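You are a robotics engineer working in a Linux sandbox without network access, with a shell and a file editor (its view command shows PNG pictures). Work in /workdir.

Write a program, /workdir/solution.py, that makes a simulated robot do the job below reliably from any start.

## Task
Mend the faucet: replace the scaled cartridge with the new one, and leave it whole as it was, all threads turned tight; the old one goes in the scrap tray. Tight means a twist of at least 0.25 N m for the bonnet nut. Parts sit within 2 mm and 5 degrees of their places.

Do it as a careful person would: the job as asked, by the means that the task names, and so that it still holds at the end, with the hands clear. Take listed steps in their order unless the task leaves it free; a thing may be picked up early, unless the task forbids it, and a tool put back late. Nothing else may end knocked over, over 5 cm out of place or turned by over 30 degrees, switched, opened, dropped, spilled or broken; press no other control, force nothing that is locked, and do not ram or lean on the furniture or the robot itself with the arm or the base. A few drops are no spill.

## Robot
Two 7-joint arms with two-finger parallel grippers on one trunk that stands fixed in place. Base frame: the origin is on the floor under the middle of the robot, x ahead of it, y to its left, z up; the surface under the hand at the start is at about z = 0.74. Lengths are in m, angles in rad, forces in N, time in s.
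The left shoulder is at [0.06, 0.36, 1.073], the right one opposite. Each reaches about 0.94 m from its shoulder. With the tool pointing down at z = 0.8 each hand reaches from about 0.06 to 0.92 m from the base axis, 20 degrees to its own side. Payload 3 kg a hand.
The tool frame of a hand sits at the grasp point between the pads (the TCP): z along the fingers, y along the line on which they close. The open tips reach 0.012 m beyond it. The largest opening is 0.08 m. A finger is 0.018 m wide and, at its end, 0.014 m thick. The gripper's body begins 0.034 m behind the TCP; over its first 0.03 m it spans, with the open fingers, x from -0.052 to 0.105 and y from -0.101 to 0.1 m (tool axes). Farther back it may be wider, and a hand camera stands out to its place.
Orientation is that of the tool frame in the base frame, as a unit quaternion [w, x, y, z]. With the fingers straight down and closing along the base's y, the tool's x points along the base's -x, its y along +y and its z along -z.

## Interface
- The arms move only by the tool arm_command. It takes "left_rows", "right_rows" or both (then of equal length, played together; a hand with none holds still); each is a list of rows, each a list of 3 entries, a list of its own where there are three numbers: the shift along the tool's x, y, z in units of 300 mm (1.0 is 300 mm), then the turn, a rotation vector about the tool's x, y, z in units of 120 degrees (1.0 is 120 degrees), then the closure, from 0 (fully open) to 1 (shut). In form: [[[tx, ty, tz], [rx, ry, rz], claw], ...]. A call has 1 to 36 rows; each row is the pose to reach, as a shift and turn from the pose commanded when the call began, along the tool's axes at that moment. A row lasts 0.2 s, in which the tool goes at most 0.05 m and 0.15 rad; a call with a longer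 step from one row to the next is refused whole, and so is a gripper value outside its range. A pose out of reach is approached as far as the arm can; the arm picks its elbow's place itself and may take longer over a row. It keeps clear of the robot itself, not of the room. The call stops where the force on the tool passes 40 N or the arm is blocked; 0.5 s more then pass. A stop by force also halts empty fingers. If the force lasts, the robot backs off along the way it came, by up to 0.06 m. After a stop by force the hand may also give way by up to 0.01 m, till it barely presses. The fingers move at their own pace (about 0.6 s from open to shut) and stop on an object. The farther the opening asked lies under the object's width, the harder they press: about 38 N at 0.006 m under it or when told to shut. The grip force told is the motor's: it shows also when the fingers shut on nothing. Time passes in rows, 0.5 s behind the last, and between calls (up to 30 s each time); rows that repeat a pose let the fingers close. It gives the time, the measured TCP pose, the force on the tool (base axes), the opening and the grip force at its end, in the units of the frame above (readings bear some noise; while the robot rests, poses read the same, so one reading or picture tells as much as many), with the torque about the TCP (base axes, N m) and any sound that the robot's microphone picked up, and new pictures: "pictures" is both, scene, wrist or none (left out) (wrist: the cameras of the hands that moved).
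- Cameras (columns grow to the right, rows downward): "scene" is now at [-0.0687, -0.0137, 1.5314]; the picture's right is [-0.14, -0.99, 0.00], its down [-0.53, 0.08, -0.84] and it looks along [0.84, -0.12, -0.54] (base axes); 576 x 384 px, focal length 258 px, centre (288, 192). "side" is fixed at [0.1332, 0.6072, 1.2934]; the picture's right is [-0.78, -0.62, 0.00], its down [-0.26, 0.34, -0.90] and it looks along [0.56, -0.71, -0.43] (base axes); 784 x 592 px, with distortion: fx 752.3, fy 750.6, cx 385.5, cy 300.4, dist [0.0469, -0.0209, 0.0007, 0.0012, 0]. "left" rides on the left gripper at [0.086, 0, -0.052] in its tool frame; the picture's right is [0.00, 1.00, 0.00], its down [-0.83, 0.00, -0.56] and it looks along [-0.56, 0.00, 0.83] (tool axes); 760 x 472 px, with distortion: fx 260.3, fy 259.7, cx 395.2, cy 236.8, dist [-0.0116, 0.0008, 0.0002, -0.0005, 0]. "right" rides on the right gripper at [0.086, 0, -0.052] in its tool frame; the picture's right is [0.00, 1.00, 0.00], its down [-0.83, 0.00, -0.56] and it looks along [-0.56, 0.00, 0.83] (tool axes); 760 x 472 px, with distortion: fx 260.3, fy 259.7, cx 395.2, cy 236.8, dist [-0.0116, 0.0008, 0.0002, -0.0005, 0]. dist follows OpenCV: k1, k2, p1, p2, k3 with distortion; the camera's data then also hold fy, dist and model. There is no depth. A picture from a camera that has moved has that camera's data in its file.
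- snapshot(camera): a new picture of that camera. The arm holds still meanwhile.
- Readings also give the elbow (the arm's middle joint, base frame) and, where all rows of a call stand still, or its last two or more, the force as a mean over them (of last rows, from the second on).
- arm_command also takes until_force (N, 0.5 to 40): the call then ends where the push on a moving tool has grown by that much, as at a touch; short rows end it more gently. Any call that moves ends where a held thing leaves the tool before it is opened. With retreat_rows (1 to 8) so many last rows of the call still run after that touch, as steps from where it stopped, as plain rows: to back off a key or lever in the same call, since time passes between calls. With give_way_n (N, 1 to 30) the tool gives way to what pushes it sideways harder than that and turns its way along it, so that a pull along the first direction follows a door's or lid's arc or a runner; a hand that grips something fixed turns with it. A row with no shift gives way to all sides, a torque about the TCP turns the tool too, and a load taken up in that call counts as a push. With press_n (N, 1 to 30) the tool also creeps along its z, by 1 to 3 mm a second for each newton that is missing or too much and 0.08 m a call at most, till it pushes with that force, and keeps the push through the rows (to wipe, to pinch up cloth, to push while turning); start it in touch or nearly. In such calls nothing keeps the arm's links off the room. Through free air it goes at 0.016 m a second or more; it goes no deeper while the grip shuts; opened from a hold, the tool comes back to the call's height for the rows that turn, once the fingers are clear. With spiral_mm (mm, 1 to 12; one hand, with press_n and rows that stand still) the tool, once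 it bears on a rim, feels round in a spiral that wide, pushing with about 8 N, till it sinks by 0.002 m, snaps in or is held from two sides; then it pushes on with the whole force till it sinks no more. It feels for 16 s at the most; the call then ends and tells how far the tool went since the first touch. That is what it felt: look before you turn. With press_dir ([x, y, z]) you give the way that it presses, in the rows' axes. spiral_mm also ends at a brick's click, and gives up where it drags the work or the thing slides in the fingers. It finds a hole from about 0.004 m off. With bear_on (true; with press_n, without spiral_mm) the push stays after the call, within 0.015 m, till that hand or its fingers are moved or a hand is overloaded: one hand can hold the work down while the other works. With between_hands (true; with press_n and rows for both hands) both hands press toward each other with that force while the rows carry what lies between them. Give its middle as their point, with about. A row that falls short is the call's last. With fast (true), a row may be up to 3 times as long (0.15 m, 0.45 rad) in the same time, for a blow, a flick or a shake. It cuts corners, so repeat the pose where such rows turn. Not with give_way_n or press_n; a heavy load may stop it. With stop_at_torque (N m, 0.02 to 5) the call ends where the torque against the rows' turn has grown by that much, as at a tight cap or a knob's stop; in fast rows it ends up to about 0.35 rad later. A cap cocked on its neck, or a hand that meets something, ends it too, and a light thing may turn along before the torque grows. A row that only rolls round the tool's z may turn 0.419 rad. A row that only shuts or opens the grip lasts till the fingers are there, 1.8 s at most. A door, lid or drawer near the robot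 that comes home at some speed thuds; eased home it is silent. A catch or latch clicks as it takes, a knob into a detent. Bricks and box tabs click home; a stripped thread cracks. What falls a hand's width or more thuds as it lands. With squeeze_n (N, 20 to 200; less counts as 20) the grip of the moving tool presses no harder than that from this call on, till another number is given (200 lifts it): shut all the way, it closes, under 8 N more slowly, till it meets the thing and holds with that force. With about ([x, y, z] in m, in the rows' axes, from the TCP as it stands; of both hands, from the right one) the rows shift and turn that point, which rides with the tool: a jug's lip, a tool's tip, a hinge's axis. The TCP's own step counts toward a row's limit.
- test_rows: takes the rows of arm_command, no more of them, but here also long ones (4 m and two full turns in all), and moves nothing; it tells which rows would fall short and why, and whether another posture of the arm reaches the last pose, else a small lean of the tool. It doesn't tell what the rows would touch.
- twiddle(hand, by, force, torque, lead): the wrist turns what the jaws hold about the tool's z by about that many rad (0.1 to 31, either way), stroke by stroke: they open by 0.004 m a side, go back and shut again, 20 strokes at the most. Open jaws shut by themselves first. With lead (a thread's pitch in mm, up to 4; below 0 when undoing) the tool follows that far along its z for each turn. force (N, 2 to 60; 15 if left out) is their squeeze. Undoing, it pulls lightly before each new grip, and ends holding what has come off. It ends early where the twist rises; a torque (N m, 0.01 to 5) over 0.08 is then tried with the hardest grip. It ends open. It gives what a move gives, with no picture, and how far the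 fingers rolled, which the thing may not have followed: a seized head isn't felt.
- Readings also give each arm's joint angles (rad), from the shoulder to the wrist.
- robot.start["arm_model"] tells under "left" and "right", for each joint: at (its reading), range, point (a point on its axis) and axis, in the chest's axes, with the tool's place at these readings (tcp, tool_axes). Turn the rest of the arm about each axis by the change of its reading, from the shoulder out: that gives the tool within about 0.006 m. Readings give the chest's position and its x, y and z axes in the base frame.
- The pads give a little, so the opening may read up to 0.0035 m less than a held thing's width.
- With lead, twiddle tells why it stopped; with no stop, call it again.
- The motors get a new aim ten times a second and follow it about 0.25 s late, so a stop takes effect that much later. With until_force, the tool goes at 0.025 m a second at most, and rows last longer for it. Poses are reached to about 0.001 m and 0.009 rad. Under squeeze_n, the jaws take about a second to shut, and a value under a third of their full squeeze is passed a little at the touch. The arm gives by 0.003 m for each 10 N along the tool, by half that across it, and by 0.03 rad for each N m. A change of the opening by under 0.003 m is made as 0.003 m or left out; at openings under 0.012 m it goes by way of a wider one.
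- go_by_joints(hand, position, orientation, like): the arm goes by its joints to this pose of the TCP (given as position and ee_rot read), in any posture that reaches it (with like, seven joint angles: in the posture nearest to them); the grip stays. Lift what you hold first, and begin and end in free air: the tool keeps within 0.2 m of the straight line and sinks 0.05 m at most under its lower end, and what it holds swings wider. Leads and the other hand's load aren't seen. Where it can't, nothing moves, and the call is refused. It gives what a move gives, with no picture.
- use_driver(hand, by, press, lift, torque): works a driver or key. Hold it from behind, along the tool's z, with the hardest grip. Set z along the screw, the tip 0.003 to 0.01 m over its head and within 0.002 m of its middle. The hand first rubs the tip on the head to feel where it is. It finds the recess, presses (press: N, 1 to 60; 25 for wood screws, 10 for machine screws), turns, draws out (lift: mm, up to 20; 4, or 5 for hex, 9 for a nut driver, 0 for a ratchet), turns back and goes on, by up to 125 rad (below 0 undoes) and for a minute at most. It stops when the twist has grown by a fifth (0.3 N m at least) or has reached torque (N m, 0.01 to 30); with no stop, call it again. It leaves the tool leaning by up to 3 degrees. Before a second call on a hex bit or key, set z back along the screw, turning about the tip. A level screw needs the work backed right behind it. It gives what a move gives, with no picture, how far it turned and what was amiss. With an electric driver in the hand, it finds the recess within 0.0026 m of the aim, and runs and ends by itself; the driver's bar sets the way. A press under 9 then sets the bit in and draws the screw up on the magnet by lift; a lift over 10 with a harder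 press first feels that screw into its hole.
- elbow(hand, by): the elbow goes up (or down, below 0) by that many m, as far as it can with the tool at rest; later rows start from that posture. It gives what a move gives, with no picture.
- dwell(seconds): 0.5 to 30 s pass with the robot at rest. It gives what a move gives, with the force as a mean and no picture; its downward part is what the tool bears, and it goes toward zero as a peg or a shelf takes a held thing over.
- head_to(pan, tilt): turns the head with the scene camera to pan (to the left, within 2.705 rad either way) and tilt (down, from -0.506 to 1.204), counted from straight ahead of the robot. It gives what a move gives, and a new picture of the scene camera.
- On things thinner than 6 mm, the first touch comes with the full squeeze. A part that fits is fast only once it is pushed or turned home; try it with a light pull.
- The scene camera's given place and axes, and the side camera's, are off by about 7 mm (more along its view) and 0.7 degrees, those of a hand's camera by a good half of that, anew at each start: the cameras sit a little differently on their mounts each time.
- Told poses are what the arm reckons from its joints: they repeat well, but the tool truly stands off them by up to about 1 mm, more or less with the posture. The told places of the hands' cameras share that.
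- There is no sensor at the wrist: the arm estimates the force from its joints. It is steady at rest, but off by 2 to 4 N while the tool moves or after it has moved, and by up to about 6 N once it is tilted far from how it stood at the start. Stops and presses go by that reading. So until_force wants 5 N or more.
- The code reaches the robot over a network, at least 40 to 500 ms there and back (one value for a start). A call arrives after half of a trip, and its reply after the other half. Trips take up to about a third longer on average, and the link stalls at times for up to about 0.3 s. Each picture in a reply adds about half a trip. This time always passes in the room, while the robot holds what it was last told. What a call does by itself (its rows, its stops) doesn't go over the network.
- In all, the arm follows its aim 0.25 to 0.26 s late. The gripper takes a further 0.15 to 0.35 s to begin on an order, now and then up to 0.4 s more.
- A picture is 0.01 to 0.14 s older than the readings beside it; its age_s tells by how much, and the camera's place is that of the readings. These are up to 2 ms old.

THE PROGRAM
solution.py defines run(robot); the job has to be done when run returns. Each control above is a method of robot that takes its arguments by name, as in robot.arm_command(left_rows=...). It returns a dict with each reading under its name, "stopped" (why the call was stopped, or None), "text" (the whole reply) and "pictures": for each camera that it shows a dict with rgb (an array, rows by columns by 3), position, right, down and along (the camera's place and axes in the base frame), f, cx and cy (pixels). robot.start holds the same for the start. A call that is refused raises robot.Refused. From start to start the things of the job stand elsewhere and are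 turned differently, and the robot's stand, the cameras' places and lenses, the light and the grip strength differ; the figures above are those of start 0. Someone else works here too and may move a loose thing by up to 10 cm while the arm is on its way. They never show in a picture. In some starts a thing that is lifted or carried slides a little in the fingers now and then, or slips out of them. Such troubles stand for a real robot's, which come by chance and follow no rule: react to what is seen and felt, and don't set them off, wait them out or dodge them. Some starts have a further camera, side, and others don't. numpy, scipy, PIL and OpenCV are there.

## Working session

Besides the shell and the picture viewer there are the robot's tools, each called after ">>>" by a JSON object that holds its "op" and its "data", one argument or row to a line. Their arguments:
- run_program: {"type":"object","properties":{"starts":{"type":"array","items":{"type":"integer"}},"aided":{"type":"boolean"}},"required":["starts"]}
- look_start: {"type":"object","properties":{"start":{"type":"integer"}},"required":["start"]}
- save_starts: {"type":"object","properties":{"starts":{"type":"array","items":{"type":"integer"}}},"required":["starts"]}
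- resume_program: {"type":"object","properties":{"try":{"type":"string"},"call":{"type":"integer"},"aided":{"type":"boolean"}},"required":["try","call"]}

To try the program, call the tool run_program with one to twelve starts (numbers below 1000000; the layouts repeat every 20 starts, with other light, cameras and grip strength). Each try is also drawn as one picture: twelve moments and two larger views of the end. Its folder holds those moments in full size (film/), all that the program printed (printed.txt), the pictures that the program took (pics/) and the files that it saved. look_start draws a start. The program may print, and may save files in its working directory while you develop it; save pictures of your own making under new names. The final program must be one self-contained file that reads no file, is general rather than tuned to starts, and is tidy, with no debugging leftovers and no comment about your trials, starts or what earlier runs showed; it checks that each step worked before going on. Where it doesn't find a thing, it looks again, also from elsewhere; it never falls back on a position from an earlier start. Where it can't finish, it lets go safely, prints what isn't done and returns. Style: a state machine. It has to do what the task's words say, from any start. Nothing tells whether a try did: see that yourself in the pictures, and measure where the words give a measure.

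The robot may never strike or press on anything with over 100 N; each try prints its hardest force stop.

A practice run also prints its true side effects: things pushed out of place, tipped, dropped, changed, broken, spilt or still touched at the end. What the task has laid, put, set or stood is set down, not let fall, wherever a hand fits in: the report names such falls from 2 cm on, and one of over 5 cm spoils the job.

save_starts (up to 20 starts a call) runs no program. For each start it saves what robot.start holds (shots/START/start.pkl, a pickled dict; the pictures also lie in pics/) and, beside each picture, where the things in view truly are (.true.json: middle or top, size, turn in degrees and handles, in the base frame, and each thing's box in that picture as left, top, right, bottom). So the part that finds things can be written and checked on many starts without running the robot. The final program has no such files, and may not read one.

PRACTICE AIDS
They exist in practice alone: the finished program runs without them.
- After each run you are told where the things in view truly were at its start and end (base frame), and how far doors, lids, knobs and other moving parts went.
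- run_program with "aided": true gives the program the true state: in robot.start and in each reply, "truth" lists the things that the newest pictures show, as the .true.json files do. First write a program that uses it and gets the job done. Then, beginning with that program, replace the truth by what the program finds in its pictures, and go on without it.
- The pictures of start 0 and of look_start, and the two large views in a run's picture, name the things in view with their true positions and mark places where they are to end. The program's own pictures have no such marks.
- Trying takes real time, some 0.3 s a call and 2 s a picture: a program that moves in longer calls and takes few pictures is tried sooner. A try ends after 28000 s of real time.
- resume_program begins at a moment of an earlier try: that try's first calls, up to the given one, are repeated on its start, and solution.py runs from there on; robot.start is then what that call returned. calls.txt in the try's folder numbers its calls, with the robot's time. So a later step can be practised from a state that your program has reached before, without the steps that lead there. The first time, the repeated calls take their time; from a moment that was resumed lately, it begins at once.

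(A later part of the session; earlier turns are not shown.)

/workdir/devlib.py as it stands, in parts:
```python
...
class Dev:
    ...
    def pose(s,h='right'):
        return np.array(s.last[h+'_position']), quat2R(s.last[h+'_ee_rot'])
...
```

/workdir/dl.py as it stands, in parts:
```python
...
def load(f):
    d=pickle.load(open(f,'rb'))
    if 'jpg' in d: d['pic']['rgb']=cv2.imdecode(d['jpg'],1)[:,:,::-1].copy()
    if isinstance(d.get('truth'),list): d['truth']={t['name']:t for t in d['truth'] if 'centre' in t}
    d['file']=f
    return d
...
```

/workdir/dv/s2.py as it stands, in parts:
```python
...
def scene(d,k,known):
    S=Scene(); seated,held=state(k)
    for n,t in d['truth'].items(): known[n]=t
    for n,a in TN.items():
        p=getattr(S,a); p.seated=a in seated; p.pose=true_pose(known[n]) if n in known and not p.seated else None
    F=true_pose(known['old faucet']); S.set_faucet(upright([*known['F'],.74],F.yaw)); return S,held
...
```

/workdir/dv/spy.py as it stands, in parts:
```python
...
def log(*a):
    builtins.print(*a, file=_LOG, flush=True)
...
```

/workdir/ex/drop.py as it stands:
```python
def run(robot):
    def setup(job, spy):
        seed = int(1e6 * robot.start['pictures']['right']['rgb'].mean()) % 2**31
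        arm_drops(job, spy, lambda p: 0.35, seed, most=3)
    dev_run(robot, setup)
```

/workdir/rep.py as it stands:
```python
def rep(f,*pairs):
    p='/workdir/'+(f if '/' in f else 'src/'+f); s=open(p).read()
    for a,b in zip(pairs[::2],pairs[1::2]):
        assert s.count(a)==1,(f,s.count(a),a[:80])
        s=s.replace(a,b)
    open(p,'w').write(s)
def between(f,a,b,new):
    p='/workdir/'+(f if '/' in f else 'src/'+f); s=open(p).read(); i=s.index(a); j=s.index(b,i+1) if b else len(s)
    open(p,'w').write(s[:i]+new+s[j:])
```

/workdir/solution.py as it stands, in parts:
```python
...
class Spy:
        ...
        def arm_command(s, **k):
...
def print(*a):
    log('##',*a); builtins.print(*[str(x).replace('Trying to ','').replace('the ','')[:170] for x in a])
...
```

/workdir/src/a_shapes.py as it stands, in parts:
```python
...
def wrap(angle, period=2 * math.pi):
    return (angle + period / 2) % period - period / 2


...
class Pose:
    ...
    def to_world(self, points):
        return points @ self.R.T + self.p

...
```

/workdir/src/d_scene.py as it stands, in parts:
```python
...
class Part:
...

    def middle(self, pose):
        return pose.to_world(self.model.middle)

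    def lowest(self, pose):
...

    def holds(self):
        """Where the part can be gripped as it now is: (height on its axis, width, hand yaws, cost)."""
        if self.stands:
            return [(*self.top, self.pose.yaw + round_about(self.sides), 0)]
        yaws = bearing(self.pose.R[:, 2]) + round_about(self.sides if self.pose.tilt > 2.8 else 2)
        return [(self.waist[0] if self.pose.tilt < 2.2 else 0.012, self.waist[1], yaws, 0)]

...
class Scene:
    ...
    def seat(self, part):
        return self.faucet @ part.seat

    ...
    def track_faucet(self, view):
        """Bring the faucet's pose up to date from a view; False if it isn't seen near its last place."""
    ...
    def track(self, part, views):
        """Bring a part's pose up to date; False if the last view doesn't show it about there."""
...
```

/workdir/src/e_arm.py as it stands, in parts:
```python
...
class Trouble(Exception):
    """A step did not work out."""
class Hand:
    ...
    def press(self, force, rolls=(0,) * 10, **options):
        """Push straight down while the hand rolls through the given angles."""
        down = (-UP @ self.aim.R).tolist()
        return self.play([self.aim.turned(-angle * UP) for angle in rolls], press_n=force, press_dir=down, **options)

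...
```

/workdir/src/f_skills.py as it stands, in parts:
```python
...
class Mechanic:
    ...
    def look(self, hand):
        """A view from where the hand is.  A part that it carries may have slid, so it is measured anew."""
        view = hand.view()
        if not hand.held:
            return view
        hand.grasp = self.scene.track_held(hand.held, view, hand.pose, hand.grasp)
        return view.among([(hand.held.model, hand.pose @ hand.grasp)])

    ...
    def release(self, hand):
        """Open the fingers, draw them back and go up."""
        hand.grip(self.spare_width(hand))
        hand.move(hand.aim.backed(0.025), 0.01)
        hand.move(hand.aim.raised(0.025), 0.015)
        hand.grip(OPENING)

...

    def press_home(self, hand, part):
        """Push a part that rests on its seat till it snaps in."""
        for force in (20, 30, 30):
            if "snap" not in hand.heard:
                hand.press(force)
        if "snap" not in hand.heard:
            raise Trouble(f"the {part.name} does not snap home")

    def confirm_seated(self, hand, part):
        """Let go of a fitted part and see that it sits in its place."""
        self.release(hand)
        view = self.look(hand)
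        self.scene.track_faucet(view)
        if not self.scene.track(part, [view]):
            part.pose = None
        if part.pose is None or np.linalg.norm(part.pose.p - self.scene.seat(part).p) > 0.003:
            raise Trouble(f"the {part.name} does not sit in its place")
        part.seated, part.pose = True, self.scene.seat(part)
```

```bash
cd /workdir && for r in 043_start95 040_start88 040_start82; do echo $r; tail -22 runs/$r/calls.txt | cut -c1-170; done; cat mk.sh; grep -n "snap\|pop" runs/040_start8[28]/log.txt | cut -c1-200
```

```text
043_start95
409 695.6 s arm_command
410 696.8 s arm_command
411 696.9 s snapshot
412 698.4 s arm_command
413 701.2 s arm_command
414 701.3 s snapshot
415 704.6 s arm_command
416 707.2 s arm_command
417 709.4 s arm_command
418 710.6 s arm_command
419 711.5 s arm_command
420 712.5 s arm_command
421 713.7 s arm_command
422 713.8 s snapshot
423 717.9 s arm_command
424 718.0 s snapshot
425 722.1 s arm_command
426 726.1 s arm_command
427 726.1 s snapshot
428 726.5 s snapshot
429 726.9 s snapshot
430 731.1 s arm_command
040_start88
507 954.1 s arm_command
508 954.4 s snapshot
509 956.0 s arm_command
510 958.9 s arm_command
511 959.2 s snapshot
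512 962.5 s arm_command
513 965.3 s arm_command
514 967.7 s arm_command
515 969.0 s arm_command
516 970.2 s arm_command
517 971.3 s arm_command
518 972.9 s arm_command
519 973.1 s snapshot
520 977.5 s arm_command
521 977.7 s snapshot
522 982.0 s arm_command
523 986.1 s arm_command
524 986.3 s snapshot
525 986.9 s snapshot
526 989.0 s arm_command
527 989.2 s snapshot
528 993.6 s arm_command
040_start82
405 752.5 s snapshot
406 754.2 s arm_command
407 756.0 s arm_command
408 756.1 s snapshot
409 762.0 s arm_command
410 762.2 s snapshot
411 765.6 s arm_command
412 768.3 s arm_command
413 770.4 s arm_command
414 771.6 s arm_command
415 772.7 s arm_command
416 773.7 s arm_command
417 775.2 s arm_command
418 775.3 s snapshot
419 779.6 s arm_command
420 779.7 s snapshot
421 783.9 s arm_command
422 787.2 s arm_command
423 787.3 s snapshot
424 787.8 s snapshot
425 788.3 s snapshot
426 791.8 s arm_command
#!/bin/bash
cat /workdir/devlib.py "$1" > /workdir/solution.py
runs/040_start82/log.txt:42:   c25 t50 r n13  p[0.7322, -0.0478, 0.9019] j567 [-0.367, 1.059, -0.955] w 0.042 F[0.3, -0.1, -0.9] Tz 0.09 pop 
runs/040_start82/log.txt:91:   c53 t113 r n13  p[0.7311, -0.0484, 0.8725] j567 [-0.414, 1.019, 0.103] w 0.0543 F[-0.3, 0.5, -2.0] Tz -0.2 pop 
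runs/040_start82/log.txt:548:   c379 t719 r n10 {'press_n': 20} p[0.7304, -0.0489, 0.8607] j567 [-0.108, 0.951, -0.04] w 0.0544 F[-11.8, -2.9, 21.4] Tz 0.18 snap 
runs/040_start82/log.txt:597:   c409 t768 r n10 {'press_n': 30} p[0.7317, -0.0475, 0.889] j567 [-0.248, 0.983, -1.035] w 0.042 F[-6.2, -4.8, 29.0] Tz 0.01 snap 
runs/040_start82/log.txt:598:   c410 t770 r n2  p[0.7316, -0.0475, 0.889] j567 [-0.248, 0.981, -1.035] w 0.066 F[1.2, -0.4, 0.4] Tz -0.02 pop 
runs/040_start88/log.txt:44:   c25 t54 r n13  p[0.6818, -0.0487, 0.9013] j567 [-0.361, 0.946, -0.876] w 0.0421 F[-0.5, 0.4, 0.2] Tz -0.07 pop 
runs/040_start88/log.txt:77:   c49 t90 r n13  p[0.6815, -0.0499, 0.8725] j567 [-0.239, 0.873, 0.073] w 0.055 F[-0.9, 0.3, 0.0] Tz -0.07 pop 
runs/040_start88/log.txt:692:   c481 t919 r n10 {'press_n': 30} p[0.6816, -0.05, 0.8605] j567 [-0.188, 0.831, -0.216] w 0.0558 F[-8.9, -6.5, 28.7] Tz -0.13 snap 
runs/040_start88/log.txt:737:   c510 t965 r n10 {'press_n': 30} p[0.682, -0.0485, 0.89] j567 [-0.258, 0.895, -0.955] w 0.0421 F[-7.3, -4.0, 28.0] Tz -0.07 snap 
runs/040_start88/log.txt:738:   c511 t968 r n2  p[0.682, -0.0485, 0.89] j567 [-0.258, 0.894, -0.953] w 0.0659 F[0.7, -0.8, 1.5] Tz 0.0 pop 
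```

```bash
cd /workdir && cat > ex/pop1.py <<'E'
def run(robot):
    def go(tag, rows, **k):
        r = robot.arm_command(right_rows=rows, **k)
        print(tag, round(r['t'],1), r['right_position'], r['right_ee_rot'], r['right_width'], r['right_wrist_force'], r['right_wrist_torque'], r.get('heard') or '', (r['stopped'] or '')[:60])
        return r
    still = lambda n, c=1.0: [[[0,0,0],[0,0,0],c]]*n
    go('p20', still(10), press_n=20)
    go('p30', still(10), press_n=30)
    go('still', still(3))
    go('still', still(3))
    go('open', still(2, 1-0.066/0.08))
    go('still', still(3, 1-0.066/0.08))
    go('up', [[[0,0,-0.008*k/0.3],[0,0,0],1-0.066/0.08] for k in (1,2,3)])
E
cp ex/pop1.py solution.py
```

```text
(no output)
```

>>> {"op": "resume_program", "data": {
  "try": "043_start95",
  "call": 414,
  "aided": true
}}

```text
start 95: the program ran to its end; ended at 713 s after 7 calls; force stops 0; side effects: none; picture: runs/044_start95/film.png
truly, at the start (base frame, m): new cartridge middle [0.668, -0.241, 0.785], turned 172.0 degrees; trim dome middle [0.732, -0.049, 0.852], turned -90.0 degrees; faucet handle middle [0.732, -0.023, 0.891], turned -90.0 degrees; scrap tray top [0.772, 0.248, 0.744], turned -114.0 degrees; faucet parts board middle [0.716, -0.302, 0.746], turned -114.0 degrees; scrap tray middle [0.772, 0.248, 0.755], turned -114.0 degrees; old faucet middle [0.732, 0.0, 0.797], turned -90.0 degrees
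truly, at the end (base frame, m): new cartridge middle [0.731, -0.05, 0.858], turned -91.0 degrees; trim dome middle [0.732, -0.05, 0.852], turned -91.0 degrees; faucet handle middle [0.732, -0.023, 0.889], turned -91.0 degrees; scaled cartridge middle [0.77, 0.246, 0.777], turned -90.0 degrees; scrap tray top [0.772, 0.248, 0.744], turned -114.0 degrees; old faucet middle [0.732, 0.0, 0.797], turned -90.0 degrees; faucet parts board middle [0.716, -0.302, 0.746], turned -114.0 degrees; faucet leaflet middle [1.014, -0.203, 0.873], turned -93.0 degrees; scrap tray middle [0.772, 0.248, 0.755], turned -114.0 degrees
p20 703.9 [0.7322, -0.0501, 0.8905] [-0.007, 0.713, -0.702, -0.002] 0.042 [-3.1, 0.0, 19.4] [0.07, 0.06, 0.13]  
p30 706.5 [0.7316, -0.0498, 0.8896] [-0.008, 0.712, -0.702, -0.002] 0.042 [-10.3, -2.9, 28.5] [0.18, 0.07, 0.09] snap 
still 707.7 [0.7316, -0.0498, 0.8896] [-0.008, 0.712, -0.702, -0.002] 0.042 [-9.8, -2.5, 28.2] [0.01, 0.1, 0.14]  
still 708.8 [0.7317, -0.0497, 0.8896] [-0.008, 0.712, -0.702, -0.002] 0.042 [-10.1, -3.3, 28.6] [0.23, 0.12, 0.07]  
open 711.0 [0.7316, -0.0498, 0.8896] [-0.009, 0.712, -0.702, -0.003] 0.066 [1.0, 0.2, 1.2] [0.11, 0.1, 0.15] pop 
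still 712.2 [0.7316, -0.0497, 0.8896] [-0.009, 0.712, -0.702, -0.003] 0.066 [0.9, 0.1, 1.3] [0.11, 0.09, 0.15]  
up 713.4 [0.7317, -0.0519, 0.8968] [-0.006, 0.712, -0.702, -0.005] 0.066 [2.3, 0.6, 0.3] [-0.06, 0.31, -0.08]
```

```bash
cd /workdir && cat > ex/pop2.py <<'E'
def run(robot):
    def go(tag, rows, **k):
        r = robot.arm_command(right_rows=rows, **k)
        print(tag, round(r['t'],1), r['right_position'], r['right_ee_rot'], r['right_width'], r['right_wrist_force'], r['right_wrist_torque'], r.get('heard') or '', (r['stopped'] or '')[:60])
        return r
    still = lambda n, c=1.0: [[[0,0,0],[0,0,0],c]]*n
    go('p20', still(10), press_n=20)
    go('p30', still(10), press_n=30)
    go('p15', still(6), press_n=15)
    go('p4', still(10), press_n=4)
    go('open', still(2, 1-0.066/0.08))
    go('up', [[[0,0,-0.008*k/0.3],[0,0,0],1-0.066/0.08] for k in (1,2,3)])
E
cp ex/pop2.py solution.py
```

```text
(no output)
```

>>> {"op": "resume_program", "data": {
  "try": "043_start95",
  "call": 414,
  "aided": true
}}

```text
start 95: the program ran to its end; ended at 713 s after 6 calls; force stops 0; side effects: none; picture: runs/045_start95/film.png
truly, at the start (base frame, m): new cartridge middle [0.668, -0.241, 0.785], turned 172.0 degrees; trim dome middle [0.732, -0.049, 0.852], turned -90.0 degrees; faucet handle middle [0.732, -0.023, 0.891], turned -90.0 degrees; scrap tray top [0.772, 0.248, 0.744], turned -114.0 degrees; faucet parts board middle [0.716, -0.302, 0.746], turned -114.0 degrees; scrap tray middle [0.772, 0.248, 0.755], turned -114.0 degrees; old faucet middle [0.732, 0.0, 0.797], turned -90.0 degrees
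truly, at the end (base frame, m): new cartridge middle [0.731, -0.05, 0.858], turned -91.0 degrees; trim dome middle [0.732, -0.05, 0.852], turned -91.0 degrees; faucet handle middle [0.731, -0.023, 0.891], turned -88.0 degrees; scaled cartridge middle [0.77, 0.246, 0.777], turned -90.0 degrees; scrap tray top [0.772, 0.248, 0.744], turned -114.0 degrees; old faucet middle [0.732, 0.0, 0.797], turned -90.0 degrees; faucet parts board middle [0.716, -0.302, 0.746], turned -114.0 degrees; faucet leaflet middle [1.014, -0.203, 0.873], turned -93.0 degrees; scrap tray middle [0.772, 0.248, 0.755], turned -114.0 degrees
p20 703.9 [0.7322, -0.0501, 0.8906] [-0.007, 0.713, -0.702, -0.003] 0.042 [-3.1, 0.0, 19.4] [0.07, 0.06, 0.13]  
p30 706.5 [0.7318, -0.05, 0.8895] [-0.008, 0.712, -0.702, -0.002] 0.042 [-10.3, -2.9, 28.5] [0.18, 0.07, 0.09] snap 
p15 708.3 [0.7318, -0.05, 0.8895] [-0.008, 0.712, -0.702, -0.002] 0.042 [-3.6, 0.8, 13.1] [0.01, -0.06, 0.12]  
p4 710.8 [0.7318, -0.05, 0.8895] [-0.007, 0.712, -0.702, -0.003] 0.042 [1.4, 4.0, 2.2] [0.14, 0.07, 0.01]  
open 712.2 [0.7319, -0.0515, 0.8883] [-0.004, 0.712, -0.702, -0.005] 0.066 [2.5, 1.3, 1.5] [-0.03, 0.19, 0.11]  
up 713.4 [0.7316, -0.0517, 0.9125] [-0.004, 0.712, -0.702, -0.005] 0.066 [2.1, 0.4, 0.8] [-0.04, 0.24, -0.01]
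```

```bash
cd /workdir && cat > dv/final.py <<'E'
import pickle,glob,sys,numpy as np
for r in sorted(sum((glob.glob(a) for a in sys.argv[1:]),[])):
    fs=sorted(glob.glob(r+'/*_press_handle.pkl'))
    if not fs or not glob.glob(r+'/*_inspect.pkl'): continue
    T=pickle.load(open(fs[-1],'rb'))['truth']
    f=T.get('old faucet')
    s=r[5:]+' '
    for k in ('faucet handle','trim dome','new cartridge','bonnet nut'):
        t=T.get(k)
        if t and f: s+=f"{k.split()[-1]}: dyaw {t['yaw']-f['yaw']:.1f} tilt {t['tilt']} z {t['centre'][2]:.4f} | "
    print(s, f and f['yaw'])
E
python dv/final.py 'runs/03[4-9]_*' 'runs/04*_*'; python - <<'E'
import pickle,glob
f=sorted(glob.glob('/workdir/runs/043_start95/*_press_handle.pkl'))[-1]
print(pickle.load(open(f,'rb'))['truth'])
E
```

```text
034_start3 handle: dyaw 1.0 tilt 0 z 0.8910 | dome: dyaw -2.0 tilt 0 z 0.8520 | cartridge: dyaw 0.0 tilt 0 z 0.8580 |  -90.0
036_start18 handle: dyaw 1.0 tilt 0 z 0.8910 | dome: dyaw 0.0 tilt 0 z 0.8520 | cartridge: dyaw 1.0 tilt 0 z 0.8580 |  -90.0
036_start23 handle: dyaw 0.0 tilt 0 z 0.8910 | dome: dyaw -1.0 tilt 0 z 0.8520 | cartridge: dyaw 0.0 tilt 0 z 0.8580 |  -90.0
037_start60 handle: dyaw 2.0 tilt 0 z 0.8910 | dome: dyaw 0.0 tilt 0 z 0.8520 | cartridge: dyaw 0.0 tilt 0 z 0.8580 |  -90.0
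037_start61 handle: dyaw 0.0 tilt 0 z 0.8910 | dome: dyaw -1.0 tilt 0 z 0.8520 | cartridge: dyaw 0.0 tilt 0 z 0.8580 |  -90.0
037_start62 handle: dyaw 1.0 tilt 0 z 0.8910 | dome: dyaw -3.0 tilt 0 z 0.8520 | cartridge: dyaw -1.0 tilt 0 z 0.8580 |  -90.0
037_start64 handle: dyaw 1.0 tilt 0 z 0.8910 | dome: dyaw -1.0 tilt 0 z 0.8520 | cartridge: dyaw 0.0 tilt 0 z 0.8580 |  -90.0
037_start66 handle: dyaw 1.0 tilt 0 z 0.8910 | dome: dyaw 0.0 tilt 0 z 0.8520 | cartridge: dyaw 0.0 tilt 0 z 0.8580 |  -90.0
037_start67 handle: dyaw 1.0 tilt 0 z 0.8910 | dome: dyaw -1.0 tilt 0 z 0.8520 | cartridge: dyaw -1.0 tilt 0 z 0.8580 | nut: dyaw 144.0 tilt 0 z 0.8490 |  -90.0
037_start68 handle: dyaw 1.0 tilt 0 z 0.8910 | dome: dyaw -1.0 tilt 0 z 0.8520 | cartridge: dyaw 0.0 tilt 0 z 0.8580 |  -90.0
037_start69 handle: dyaw 0.0 tilt 0 z 0.8910 | dome: dyaw -1.0 tilt 0 z 0.8520 | cartridge: dyaw -1.0 tilt 0 z 0.8580 |  -90.0
037_start70 handle: dyaw 1.0 tilt 0 z 0.8910 | dome: dyaw -1.0 tilt 0 z 0.8520 | cartridge: dyaw 0.0 tilt 0 z 0.8580 |  -90.0
038_start71 handle: dyaw 2.0 tilt 0 z 0.8910 | dome: dyaw 0.0 tilt 0 z 0.8520 | cartridge: dyaw 0.0 tilt 0 z 0.8580 |  -90.0
038_start73 handle: dyaw 0.0 tilt 0 z 0.8910 | dome: dyaw -1.0 tilt 0 z 0.8520 | cartridge: dyaw 0.0 tilt 0 z 0.8580 |  -90.0
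038_start75 handle: dyaw 1.0 tilt 0 z 0.8910 | dome: dyaw 90.0 tilt 0 z 0.8520 | cartridge: dyaw 0.0 tilt 0 z 0.8580 | nut: dyaw 91.0 tilt 0 z 0.8490 |  -90.0
038_start76 handle: dyaw 0.0 tilt 0 z 0.8910 | dome: dyaw 76.0 tilt 0 z 0.8520 | cartridge: dyaw 0.0 tilt 0 z 0.8580 | nut: dyaw 239.0 tilt 0 z 0.8490 |  -90.0
039_start72 handle: dyaw 1.0 tilt 0 z 0.8910 | dome: dyaw 78.0 tilt 0 z 0.8520 | cartridge: dyaw -1.0 tilt 0 z 0.8580 |  -90.0
040_start80 handle: dyaw 0.0 tilt 0 z 0.8910 | dome: dyaw -1.0 tilt 0 z 0.8520 | cartridge: dyaw 1.0 tilt 0 z 0.8580 | nut: dyaw 111.0 tilt 0 z 0.8490 |  -90.0
040_start82 handle: dyaw -1.0 tilt 5 z 0.8890 | dome: dyaw -1.0 tilt 0 z 0.8520 | cartridge: dyaw -1.0 tilt 0 z 0.8580 |  -90.0
040_start83 handle: dyaw 1.0 tilt 0 z 0.8910 | dome: dyaw 89.0 tilt 0 z 0.8520 | cartridge: dyaw 0.0 tilt 0 z 0.8580 |  -90.0
040_start84 handle: dyaw 0.0 tilt 0 z 0.8910 | dome: dyaw 241.0 tilt 0 z 0.8520 | cartridge: dyaw 0.0 tilt 0 z 0.8580 |  -90.0
040_start86 handle: dyaw 1.0 tilt 0 z 0.8910 | dome: dyaw 89.0 tilt 0 z 0.8520 | cartridge: dyaw 0.0 tilt 0 z 0.8580 |  -90.0
040_start87 handle: dyaw 2.0 tilt 0 z 0.8910 | dome: dyaw -2.0 tilt 0 z 0.8520 | cartridge: dyaw 0.0 tilt 0 z 0.8580 |  -90.0
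040_start88 handle: dyaw 0.0 tilt 5 z 0.8890 | dome: dyaw 0.0 tilt 0 z 0.8520 | cartridge: dyaw 0.0 tilt 0 z 0.8580 |  -90.0
042_start85 handle: dyaw 1.0 tilt 0 z 0.8910 | dome: dyaw -3.0 tilt 0 z 0.8520 | cartridge: dyaw 0.0 tilt 0 z 0.8580 | nut: dyaw 61.0 tilt 0 z 0.8490 |  -90.0
043_start92 handle: dyaw -1.0 tilt 0 z 0.8910 | dome: dyaw -1.0 tilt 0 z 0.8520 | cartridge: dyaw -1.0 tilt 0 z 0.8580 |  -90.0
043_start93 handle: dyaw 0.0 tilt 0 z 0.8910 | dome: dyaw -4.0 tilt 0 z 0.8520 | cartridge: dyaw 0.0 tilt 0 z 0.8580 |  -90.0
043_start95 handle: dyaw -1.0 tilt 5 z 0.8890 | dome: dyaw -1.0 tilt 0 z 0.8520 | cartridge: dyaw -1.0 tilt 0 z 0.8580 |  -90.0
043_start96 handle: dyaw 2.0 tilt 0 z 0.8910 | dome: dyaw 4.0 tilt 0 z 0.8520 | cartridge: dyaw 1.0 tilt 0 z 0.8580 | nut: dyaw 165.0 tilt 0 z 0.8490 |  -90.0
043_start97 handle: dyaw 2.0 tilt 0 z 0.8910 | dome: dyaw 237.0 tilt 0 z 0.8520 | cartridge: dyaw 0.0 tilt 0 z 0.8580 | nut: dyaw 56.0 tilt 0 z 0.8490 |  -90.0
043_start98 handle: dyaw 1.0 tilt 0 z 0.8910 | dome: dyaw 62.0 tilt 0 z 0.8520 | cartridge: dyaw 0.0 tilt 0 z 0.8580 |  -90.0
043_start99 handle: dyaw 0.0 tilt 0 z 0.8910 | dome: dyaw -17.0 tilt 0 z 0.8520 | cartridge: dyaw -1.0 tilt 0 z 0.8580 |  -90.0
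{'new cartridge': {'name': 'new cartridge', 'centre': [0.731, -0.05, 0.858], 'size': [0.035, 0.038, 0.066], 'yaw': -91.0, 'tilt': 0, 'foot_top_z': [0.825, 0.891]}, 'trim dome': {'name': 'trim dome', 'centre': [0.732, -0.05, 0.852], 'size': [0.056, 0.056, 0.039], 'yaw': -91.0, 'tilt': 0, 'foot_top_z': [0.832, 0.871]}, 'faucet handle': {'name': 'faucet handle', 'centre': [0.732, -0.023, 0.889], 'size': [0.095, 0.042, 0.032], 'yaw': -91.0, 'tilt': 5, 'foot_top_z': [0.869, 0.909]}, 'scaled cartridge': {'name': 'scaled cartridge', 'centre': [0.77, 0.246, 0.777], 'size': [0.035, 0.038, 0.066], 'yaw': -90.0, 'tilt': 0, 'foot_top_z': [0.744, 0.81]}, 'old faucet': {'name': 'old faucet', 'centre': [0.732, 0.0, 0.797], 'size': [0.269, 0.12, 0.114], 'yaw': -90.0, 'tilt': 0, 'foot_top_z': [0.74, 0.854]}, 'faucet parts board': {'name': 'faucet parts board', 'centre': [0.716, -0.302, 0.746], 'size': [0.21, 0.26, 0.012], 'yaw': -114.0, 'tilt': 0, 'foot_top_z': [0.74, 0.752]}, 'faucet leaflet': {'name': 'faucet leaflet', 'centre': [1.014, -0.203, 0.873], 'size': [0.42, 0.193, 0.265], 'yaw': -93.0, 'tilt': 0, 'foot_top_z': [0.74, 1.005]}, 'scrap tray': {'name': 'scrap tray', 'centre': [0.772, 0.248, 0.755], 'size': [0.12, 0.16, 0.03], 'yaw': -114.0, 'tilt': 0, 'foot_top_z': [0.74, 0.77]}}
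```

```bash
cd /workdir && python - <<'E'
import glob,re,collections
# tilt and position error of the last refine in each fitting step
out=collections.defaultdict(list)
for r in sorted(glob.glob('runs/03[4-9]_*')+glob.glob('runs/04[0-3]_*')):
    try: L=open(r+'/log.txt').read()
    except: continue
    secs=re.split(r'^== ',L,flags=re.M)
    for a,b in zip(secs,secs[1:]):
        n=a.split()[0]
        if n in('SEAT_NEW','SCREW_NUT','PRESS_DOME','PRESS_HANDLE') and not b.startswith('RECOVER'):
            m=re.findall(r'refine .* r (\S+) \[.*?\] yaw \S+ tilt (\d+) ERR (\[.*?\]) yaw (\S+)',a)
            if m: out[n].append(m[-1])
for n,v in out.items():
    print(n,'tilt',[int(x[1]) for x in v]); print('   r',min(float(x[0]) for x in v))
    if n in('SEAT_NEW','PRESS_HANDLE'): print('   yawerr',[x[3] for x in v])
E
grep -h "does not sit" runs/03[4-9]_*/log.txt runs/04*/log.txt | sort | uniq -c
```

```text
Traceback (most recent call last):
  File "<stdin>", line 9, in <module>
IndexError: list index out of range
```

```bash
cd /workdir && python - <<'E'
import glob,re,collections
out=collections.defaultdict(list)
for r in sorted(glob.glob('runs/03[4-9]_*')+glob.glob('runs/04[0-3]_*')):
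    try: L=open(r+'/log.txt').read()
    except: continue
    secs=re.split(r'^== ',L,flags=re.M)[1:]
    for a,b in zip(secs,secs[1:]):
        n=a.split()[0]
        if n in('SEAT_NEW','SCREW_NUT','PRESS_DOME','PRESS_HANDLE') and not b.startswith('RECOVER'):
            m=re.findall(r'refine .* r (\S+) \[.*?\] yaw \S+ tilt (\d+) ERR (\[.*?\]) yaw (\S+)',a)
            if m: out[n].append(m[-1])
for n,v in out.items():
    print(n,'tilt',[int(x[1]) for x in v]); print('   r',min(float(x[0]) for x in v))
    if n in('SEAT_NEW','PRESS_HANDLE'): print('   yawerr',[x[3] for x in v])
E
grep -h "does not sit" runs/03[4-9]_*/log.txt runs/04*/log.txt | sort | uniq -c
```

```text
SEAT_NEW tilt [0, 0, 0, 0, 0, 0, 0, 0, 0, 0, 0, 0, 0, 0, 0, 0, 0, 0, 0, 0, 0, 0, 0, 0, 0, 0, 0, 0, 0, 0, 0, 0, 0, 0, 0, 0, 0, 0, 0, 0, 0]
   r 0.59
   yawerr ['0.5', '-2.5', '-88.8', '-2.1', '-87.4', '91.2', '0.3', '0.0', '-2.1', '-1.8', '-91.3', '88.3', '-1.8', '0.1', '0.8', '-0.2', '-0.3', '-3.3', '-1.8', '-0.6', '0.1', '-87.7', '-3.6', '-0.3', '89.8', '0.7', '0.5', '-0.2', '-2.5', '-2.2', '0.2', '-90.9', '-0.2', '-0.4', '-0.4', '90.5', '-0.0', '90.0', '-1.6', '0.5', '-1.8']
SCREW_NUT tilt [0, 0, 0, 0, 0, 0, 0, 0, 0, 0, 0, 0, 0, 0, 0, 0, 0, 0, 0, 0, 0, 0, 0, 0, 0, 0, 0, 0, 0, 0, 0, 0, 0, 0, 0, 0, 0]
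   r 0.72
PRESS_DOME tilt [0, 0, 0, 0, 0, 0, 0, 0, 0, 0, 0, 0, 0, 0, 0, 0, 0, 0, 0, 0, 0, 0, 0, 0, 0, 0, 0, 0, 0, 0, 0, 0, 0, 0, 0, 0, 0]
   r 0.56
PRESS_HANDLE tilt [0, 0, 0, 0, 0, 0, 0, 0, 0, 0, 0, 0, 0, 0, 0, 0, 0, 0, 5, 0, 0, 0, 0, 6, 0, 0, 0, 6, 0, 0, 0, 0]
   r 0.65
   yawerr ['-0.3', '-0.3', '-0.1', '0.1', '-0.3', '-0.2', '-0.8', '-0.7', '-1.1', '-0.5', '-0.3', '-0.2', '-0.5', '-0.4', '-0.6', '1.2', '-0.8', '0.5', '-0.8', '-0.0', '0.4', '-1.1', '-0.9', '-0.8', '-1.3', '0.2', '-0.2', '-0.9', '-1.2', '-1.3', '-0.5', '-0.9']
```

```bash
cd /workdir && python - <<'E'
from rep import *
between('f_skills.py', "    def press_home(self, hand, part):", None, '''    def press_home(self, hand, part):
        """Push a part that rests on its seat till it snaps in.  Let go under load, it could spring off again."""
        for force in (20, 30, 30):
            if "snap" not in hand.heard:
                hand.press(force)
        for force in (15, 5):
            hand.press(force)
        if "snap" not in hand.heard:
            raise Trouble(f"the {part.name} does not snap home")

    def confirm_seated(self, hand, part):
        """Let go of a fitted part, and see and hear that it stays in its place."""
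        self.release(hand)
        view = self.look(hand)
        self.scene.track_faucet(view)
        if not self.scene.track(part, [view]):
            part.pose = None
        has_popped = hand.heard.rfind("pop") > hand.heard.rfind("snap")
        if has_popped or part.pose is None or not part.sits_on(self.scene.seat(part)):
            raise Trouble(f"the {part.name} does not sit in its place")
        part.seated, part.pose = True, self.scene.seat(part)
''')
rep('d_scene.py', '''    def middle(self, pose):
        return pose.to_world(self.model.middle)
''', '''    def sits_on(self, seat):
        return math.dist(self.pose.p, seat.p) < 0.003 and self.pose.tilt < 0.06

    def middle(self, pose):
        return pose.to_world(self.model.middle)
''', '''    def holds(self):
        """One that has fallen over is gripped by its rim''', '''    def sits_on(self, seat):
        return super().sits_on(seat) and abs(wrap(self.pose.yaw - seat.yaw)) < math.radians(5)

    def holds(self):
        """One that has fallen over is gripped by its rim''')
E
./build.sh ex/drop.py; cat src/a_shapes.py src/b_models.py
```

```text
1974 solution.py
"""Mend the faucet: strip it, swap the cartridge and build it up again.

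Each hand's camera is first calibrated on its own fingertips.  Every thing is then found by
fitting the outline of a small solid model to the pictures: on the table, on the faucet and in
the fingers.  A state machine works through the job and checks each step.
"""
import collections
import contextlib
import copy
import enum
import functools
import itertools
import math

import cv2
import numpy as np
from scipy.spatial import cKDTree
from scipy.spatial.transform import Rotation

MM = 0.001
X, Y, UP = np.eye(3)


# ---------------------------------------------------------------------------------------------
# Poses and solids
# ---------------------------------------------------------------------------------------------

def turn(vector):
    """Rotation matrix of a rotation vector."""
    return Rotation.from_rotvec(vector).as_matrix()


def turn_vector(matrix):
    return Rotation.from_matrix(matrix).as_rotvec()


def wrap(angle, period=2 * math.pi):
    return (angle + period / 2) % period - period / 2


def unit(vectors):
    return vectors / (np.linalg.norm(vectors, axis=-1, keepdims=True) + 1e-12)


def swivel(start, end):
    """The shortest turn that takes one unit vector to another."""
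    return unit(np.cross(start, end)) * math.acos(np.clip(start @ end, -1, 1))


def heading(angle):
    return np.array([math.cos(angle), math.sin(angle), 0.0])


def bearing(vector):
    return math.atan2(vector[1], vector[0])


def round_about(count):
    return np.arange(count) * 2 * math.pi / count


class Pose:
    """A rigid frame: position p and axes R."""

    def __init__(self, p=(0, 0, 0), R=None):
        self.p = np.array(p, float)
        self.R = np.eye(3) if R is None else np.array(R, float)

    def __matmul__(self, other):
        return Pose(self.p + self.R @ other.p, self.R @ other.R)

    def inverse(self):
        return Pose(-self.p @ self.R, self.R.T)

    def to_world(self, points):
        return points @ self.R.T + self.p

    def to_local(self, points):
        return (points - self.p) @ self.R

    def shifted(self, shift):
        return Pose(self.p + shift, self.R)

    def turned(self, vector, about=None):
        about = self.p if about is None else about
        return Pose(about + turn(vector) @ (self.p - about), turn(vector) @ self.R)

    def raised(self, height):
        return self.shifted(height * UP)

    def backed(self, distance):
        return self.shifted(-distance * self.R[:, 2])

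    def rolled(self, angle):
        return Pose(self.p, self.R @ turn(angle * UP))

    def is_near(self, other, distance, angle):
        return np.linalg.norm(self.p - other.p) < distance and np.linalg.norm(turn_vector(self.R.T @ other.R)) < angle

    @property
    def yaw(self):
        return bearing(self.R[:, 0])

    @property
    def tilt(self):
        return math.acos(np.clip(self.R[2, 2], -1, 1))


def upright(p, yaw=0.0):
    return Pose(p, turn(yaw * UP))


def mean_pose(poses):
    axes = Rotation.from_matrix([pose.R for pose in poses]).mean().as_matrix()
    return Pose(np.mean([pose.p for pose in poses], axis=0), axes)


def hand_pose(p, yaw=0.0, pitch=0.0):
    """Fingers down.  At yaw 0 the camera is on the robot's side; pitch tips the fingers away from it."""
    return Pose(p, turn(yaw * UP) @ turn(-pitch * Y) @ np.diag([-1.0, 1.0, -1.0]))


def hand_yaw(pose):
    return bearing(np.cross(pose.R[:, 1], UP))


def hand_tilt(pose):
    return math.pi - pose.tilt


def crossing(points, eye, low, high):
    """Between which shares of its way each line from a point to the eye runs within a box."""
    way = eye - points + 1e-12
    a, b = (low - points) / way, (high - points) / way
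    return np.maximum(np.minimum(a, b).max(1), 0), np.minimum(np.maximum(a, b).min(1), 1)


class Lathe:
    """A solid of revolution about z.  The profile and the visible rings are (radius, z) in mm.

    From below it can be seen into, through a mouth of that radius.
    """

    def __init__(self, profile, rings=(), colour=None, mouth=0):
        self.r, self.z = np.array(profile, float).T * MM
        self.rings = np.array(rings, float).reshape(-1, 2) * MM
        self.colour, self.mouth = colour, mouth * MM
        rows = []
        for i in range(len(self.r) - 1):
            dr, dz = self.r[i + 1] - self.r[i], self.z[i + 1] - self.z[i]
            length = math.hypot(dr, dz)
            for s in np.linspace(0, 1, 2 + int(length / (2 * MM))):
                rows.append((self.r[i] + s * dr, self.z[i] + s * dz, dz / length, -dr / length))
        r, z, nr, nz = np.array(rows).T[:, :, None]
        angle = np.linspace(0, 2 * math.pi, 49)
        self.grid = np.stack(np.broadcast_arrays(r * np.cos(angle), r * np.sin(angle), z), -1)
        self.normal = np.stack(np.broadcast_arrays(nr * np.cos(angle), nr * np.sin(angle), nz), -1)

    def holds(self, points, margin=0.0):
        z = points[..., 2]
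        radius = np.hypot(points[..., 0], points[..., 1])
        nearest = np.clip(self.z[self.r.argmax()], z - margin, z + margin) if margin > 0 else z
        return ((z > self.z[0] - margin) & (z < self.z[-1] + margin)
                & (radius < np.interp(nearest, self.z, self.r) + margin))

    def hides(self, points, eye):
        corner = self.r.max() * (X + Y)
        enter, leave = crossing(points, eye, self.z[0] * UP - corner, self.z[-1] * UP + corner)
        shares = enter[:, None] + (leave - enter)[:, None] * np.linspace(0.03, 0.97, 14)
        rays = points[:, None] + shares[..., None] * (eye - points)[:, None]
        within = (eye[2] < 0) & (np.hypot(rays[..., 0], rays[..., 1]) < self.mouth).all(1)
        return (leave > enter) & ~within & self.holds(rays, -0.2 * MM).any(1)

    def skin(self):
        cap = [self.grid[end, :-1:4] * [share, share, 1] for end in (0, -1) for share in (0.6, 0.8)]
        return np.vstack([self.grid[::2, :-1:3].reshape(-1, 3), *cap])

    def edges(self, eye):
        """Points and tangents of the outline seen from eye, and of the rings."""
        facing = ((eye - self.grid) * self.normal).sum(-1)
        points, tangents = [], []
        for angle_step in (0, 1):
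            a = np.s_[:, :-1] if angle_step else np.s_[:-1]
            b = np.s_[:, 1:] if angle_step else np.s_[1:]
            flips = facing[a] * facing[b] < 0
            share = (facing[a][flips] / (facing[a][flips] - facing[b][flips]))[:, None]
            point = self.grid[a][flips] * (1 - share) + self.grid[b][flips] * share
            normal = self.normal[a][flips] * (1 - share) + self.normal[b][flips] * share
            points.append(point)
            tangents.append(np.cross(normal, eye - point))
        for r, z in self.rings:
            angle = np.linspace(0, 2 * math.pi, max(20, int(r / (0.35 * MM))), endpoint=False)
            points.append(np.c_[r * np.cos(angle), r * np.sin(angle), 0 * angle + z])
            tangents.append(np.c_[-np.sin(angle), np.cos(angle), 0 * angle])
        return np.vstack(points), unit(np.vstack(tangents))


class Box:
    """A box between two corners (mm), turned about its middle by a rotation vector."""

    def __init__(self, low, high, lean=(0, 0, 0), colour=None, step=2.5):
        low, high = np.array(low) * MM, np.array(high) * MM
        self.pose, self.half = Pose((low + high) / 2, turn(lean)), (high - low) / 2
        self.colour, self.step = colour, step * MM
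        points, tangents = [], []
        for axis in range(3):
            count = max(1, round(2 * self.half[axis] / self.step))
            along = np.outer(np.linspace(-1, 1, 2 * count + 1)[1::2], np.eye(3)[axis])
            for a in (-1, 1):
                for b in (-1, 1):
                    points.append((along + np.roll([0, a, b], axis)) * self.half)
                    tangents.append(np.tile(self.pose.R[:, axis], (count, 1)))
        self.points, self.tangents = self.pose.to_world(np.vstack(points)), np.vstack(tangents)

    def holds(self, points, margin=0.0):
        return (np.abs(self.pose.to_local(points)) < self.half + margin).all(-1)

    def hides(self, points, eye):
        half = self.half - 0.2 * MM
        enter, leave = crossing(self.pose.to_local(points), self.pose.to_local(eye), -half, half)
        return leave > enter

    def skin(self):
        ticks = [np.linspace(-1, 1, 2 + int(h / self.step)) for h in self.half]
        grid = np.stack(np.meshgrid(*ticks), -1).reshape(-1, 3)
        return self.pose.to_world(grid[np.abs(grid).max(1) == 1] * self.half)

    def edges(self, eye):
        return self.points, self.tangents


class Wire:
    """Straight lines that show in a picture, given by their ends (mm)."""
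    colour = None

    def __init__(self, lines):
        ends = np.array(lines, float) * MM
        shares = np.linspace(0.1, 0.9, 9)[:, None, None]
        self.points = (ends[:, 0] * (1 - shares) + ends[:, 1] * shares).reshape(-1, 3)
        self.tangents = np.tile(unit(ends[:, 1] - ends[:, 0]), (9, 1))

    def holds(self, points, margin=0.0):
        return np.zeros(len(points), bool)

    def hides(self, points, eye):
        return np.zeros(len(points), bool)

    def skin(self):
        return self.points

    def edges(self, eye):
        return self.points, self.tangents


class Placed:
    """A solid set at a pose within its model."""

    def __init__(self, solid, pose):
        self.solid, self.pose, self.colour = solid, pose, solid.colour

    def holds(self, points, margin=0.0):
        return self.solid.holds(self.pose.to_local(points), margin)

    def hides(self, points, eye):
        return self.solid.hides(self.pose.to_local(points), self.pose.to_local(eye))

    def skin(self):
        return self.pose.to_world(self.solid.skin())

    def edges(self, eye):
        points, tangents = self.solid.edges(self.pose.to_local(eye))
        return self.pose.to_world(points), tangents @ self.pose.R.T


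class Model:
    """A rigid thing made of solids."""

    def __init__(self, *solids):
        self.solids = solids
        self.skins = [s.skin() for s in solids]
        self.skin = np.vstack(self.skins)
        self.low, self.high = self.skin.min(0) - MM, self.skin.max(0) + MM
        self.middle = UP * (self.low + self.high) / 2

    def plus(self, other, pose):
        return Model(*self.solids, *[Placed(s, pose) for s in other.solids])

    def holds(self, points, margin=0.0):
        near = ((points > self.low - margin) & (points < self.high + margin)).all(-1)
        if near.any():
            some = points[near]
            near[near] = np.any([s.holds(some, margin) for s in self.solids], axis=0)
        return near

    def hides(self, points, eye):
        """Which of the points (model frame) the model covers when seen from eye."""
        enter, leave = crossing(points, eye, self.low, self.high)
        hidden = leave > enter
        if hidden.any():
            some = points[hidden]
            hidden[hidden] = np.any([s.hides(some, eye) for s in self.solids], axis=0)
        return hidden

    def outline(self, eye):
        """Evenly spread visible edge points and their tangents, in the model frame."""
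        points, tangents = map(np.vstack, zip(*[s.edges(eye) for s in self.solids]))
        cells = np.c_[np.round(points / (1.8 * MM)), np.abs(tangents[:, 2]) > 0.7]
        keep = np.unique(cells @ [1, 1e3, 1e6, 1e9], return_index=True)[1]
        keep = keep[~self.hides(points[keep], eye)]
        return points[keep], tangents[keep]


def rod(start, end, radius):
    """A round bar between two points (mm)."""
    start, way = np.array(start, float), np.subtract(end, start)
    length = np.linalg.norm(way)
    return Placed(Lathe([(radius, 0), (radius, length)]), Pose(start * MM, turn(swivel(UP, way / length))))


def cartridge(body, trim):
    return Model(Lathe([(17.5, 0), (17.5, 34)], [(17.5, 0), (17.5, 34)], body),
                 Lathe([(12.7, 34), (12.7, 46.3)], [(12.7, 34), (12.7, 46.3)], trim),
                 Box((-4.5, -4.5, 46.3), (4.5, 4.5, 65), colour=trim),
                 Box((16, -4.3, 10.8), (20.6, 4.3, 32.2), colour=trim))


# Each model stands on its origin; its x points along the lever, the spout or the rib.
HANDLE = Model(Lathe([(21, 0), (21, 19.9), (19.9, 21.4), (13.3, 25.4), (6, 26.2)], [(21, 0), (6, 26.2)], "chrome"),
               Box((15, -7, 18.7), (72, 7, 25.6), lean=(0, -0.205, 0), colour="chrome"),
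               Wire([((x, y, -0.1), (-y, x, -0.1)) for x in (-4.6, 4.6) for y in (-4.6, 4.6)]))
DOME = Model(Lathe([(27.7, 0), (27.5, 28.2), (26.1, 34.1), (20.7, 38.5), (13.6, 39.4)],
                   [(25.8, 0), (27.7, 0), (13.6, 39.4)], "chrome", mouth=25))
NUT = Model(Lathe([(24.4, 0), (24.2, 26.4)], [(21.3, 0), (24.4, 0), (24.2, 26.4), (13.1, 26.4)], "brass", mouth=21))
NEW = cartridge("blue", "white")
OLD = cartridge("brown", "brown")
BODY = Model(Box((-84.5, -59.3, 0), (84.5, 59.3, 21.5), step=6),
             Lathe([(32.6, 21.5), (32.6, 28), (27.3, 30.6), (27.3, 92)], [(32.6, 21.5), (27.3, 30.6), (27.3, 92)]),
             Lathe([(21.3, 92), (21.3, 107.2)], [(21.3, 92), (21.3, 107.2), (18.5, 107.2)], "brass"),
             rod((25, 0, 49.6), (72, 0, 58), 10.7), rod((72, 0, 58), (136, 0, 101), 10.7))
SPOUT_END = Model(Box((125, -12, 70), (186, 12, 115), step=6))
BOARD = Model(Box((-105, -130, 0), (105, 130, 12), step=8))
TRAY = Model(Box((-60, -80, 0), (60, 80, 4), step=8),
             *[Box((x - 2, -80, 0), (x + 2, 80, 30), step=8) for x in (-58, 58)],
             *[Box((-60, y - 2, 0), (60, y + 2, 30), step=8) for y in (-78, 78)])
LEAFLET = Model(Placed(Box((0, -210, 0), (40, 210, 282), step=12), Pose(R=turn(0.35 * Y))))


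@functools.lru_cache(maxsize=None)
def gripper(width_mm):
    """The fingers and the hand's body in the tool frame."""
    fingers = []
    for side in (-1, 1):
        for x, near, far, top, bottom in ((9, 0, 14, -5, 12), (10, 8, 25, -16, -5), (11, 14, 36, -34, -16)):
            low, high = sorted(side * (width_mm / 2 + y) for y in (near, far))
            fingers.append(Box((-x, low, top), (x, high, bottom), step=3))
    return Model(*fingers, Box((-32, -101, -100), (32, 101, -34), step=6),
                 Box((-52, -60, -230), (52, 60, -44), step=8))


CAMERA_BODY = Model(Box((50, -22, -110), (105, 22, -56), step=6))

# The edges of the open fingertips as the hand's own camera sees them, in the tool frame.
FINGERTIPS = Model(Wire([[np.multiply(end, (1, side, 1)) for end in line] for side in (-1, 1) for line in (
    ((-8.5, 48.55, -4.6), (9.95, 48.55, -4.6)), ((9.95, 48.55, -4.6), (9.95, 48.7, 9.4)),
    ((9.95, 53.95, -4.6), (9.95, 53.95, 9.4)), ((9.95, 41.5, 9.4), (9.95, 53.95, 9.4)),
    ((-8.5, 41.5, -4.6), (-8.5, 48.55, -4.6)))]))
```

>>> {"op": "run_program", "data": {
  "starts": [100],
  "aided": true
}}

```text
start 100: the program ran to its end; ended at 1208 s after 442 calls; force stops 0; side effects: none; picture: runs/046_start100/film.png
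truly, at the start (base frame, m): new cartridge middle [0.634, -0.238, 0.785], turned -165.0 degrees; trim dome middle [0.632, -0.099, 0.852], turned -90.0 degrees; faucet handle middle [0.632, -0.073, 0.891], turned -90.0 degrees; scrap tray top [0.706, 0.223, 0.744], turned -83.0 degrees; faucet parts board middle [0.64, -0.328, 0.746], turned -97.0 degrees; old faucet middle [0.632, -0.05, 0.797], turned -90.0 degrees
truly, at the end (base frame, m): new cartridge middle [0.627, -0.218, 0.771], turned -148.0 degrees; bonnet nut middle [0.446, -0.199, 0.753], turned -88.0 degrees; trim dome middle [0.28, 0.546, 0.768], turned -81.0 degrees; faucet handle middle [0.486, -0.074, 0.756], turned -91.0 degrees; scaled cartridge middle [0.711, 0.224, 0.777], turned -89.0 degrees; scrap tray top [0.706, 0.223, 0.744], turned -83.0 degrees
pull trim dome off: right hand lost its hold
pull trim dome off: trim dome is not to be found
pull trim dome off: trim dome is not to be found
pull trim dome off: trim dome is not to be found
put new cartridge in: right hand lost its hold
put new cartridge in: fingers missed new cartridge
put new cartridge in: fingers missed new cartridge
put new cartridge in: fingers missed new cartridge
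put new cartridge in: fingers missed new cartridge
put new cartridge in: fingers missed new cartridge
put new cartridge in: fingers missed new cartridge
put new cartridge in: fingers missed new cartridge
Not done: put new cartridge in; screw bonnet nut tight; press trim dome on; press handle on; check work.
[t 1208 calls 440 pics 115 cpu 376]
```

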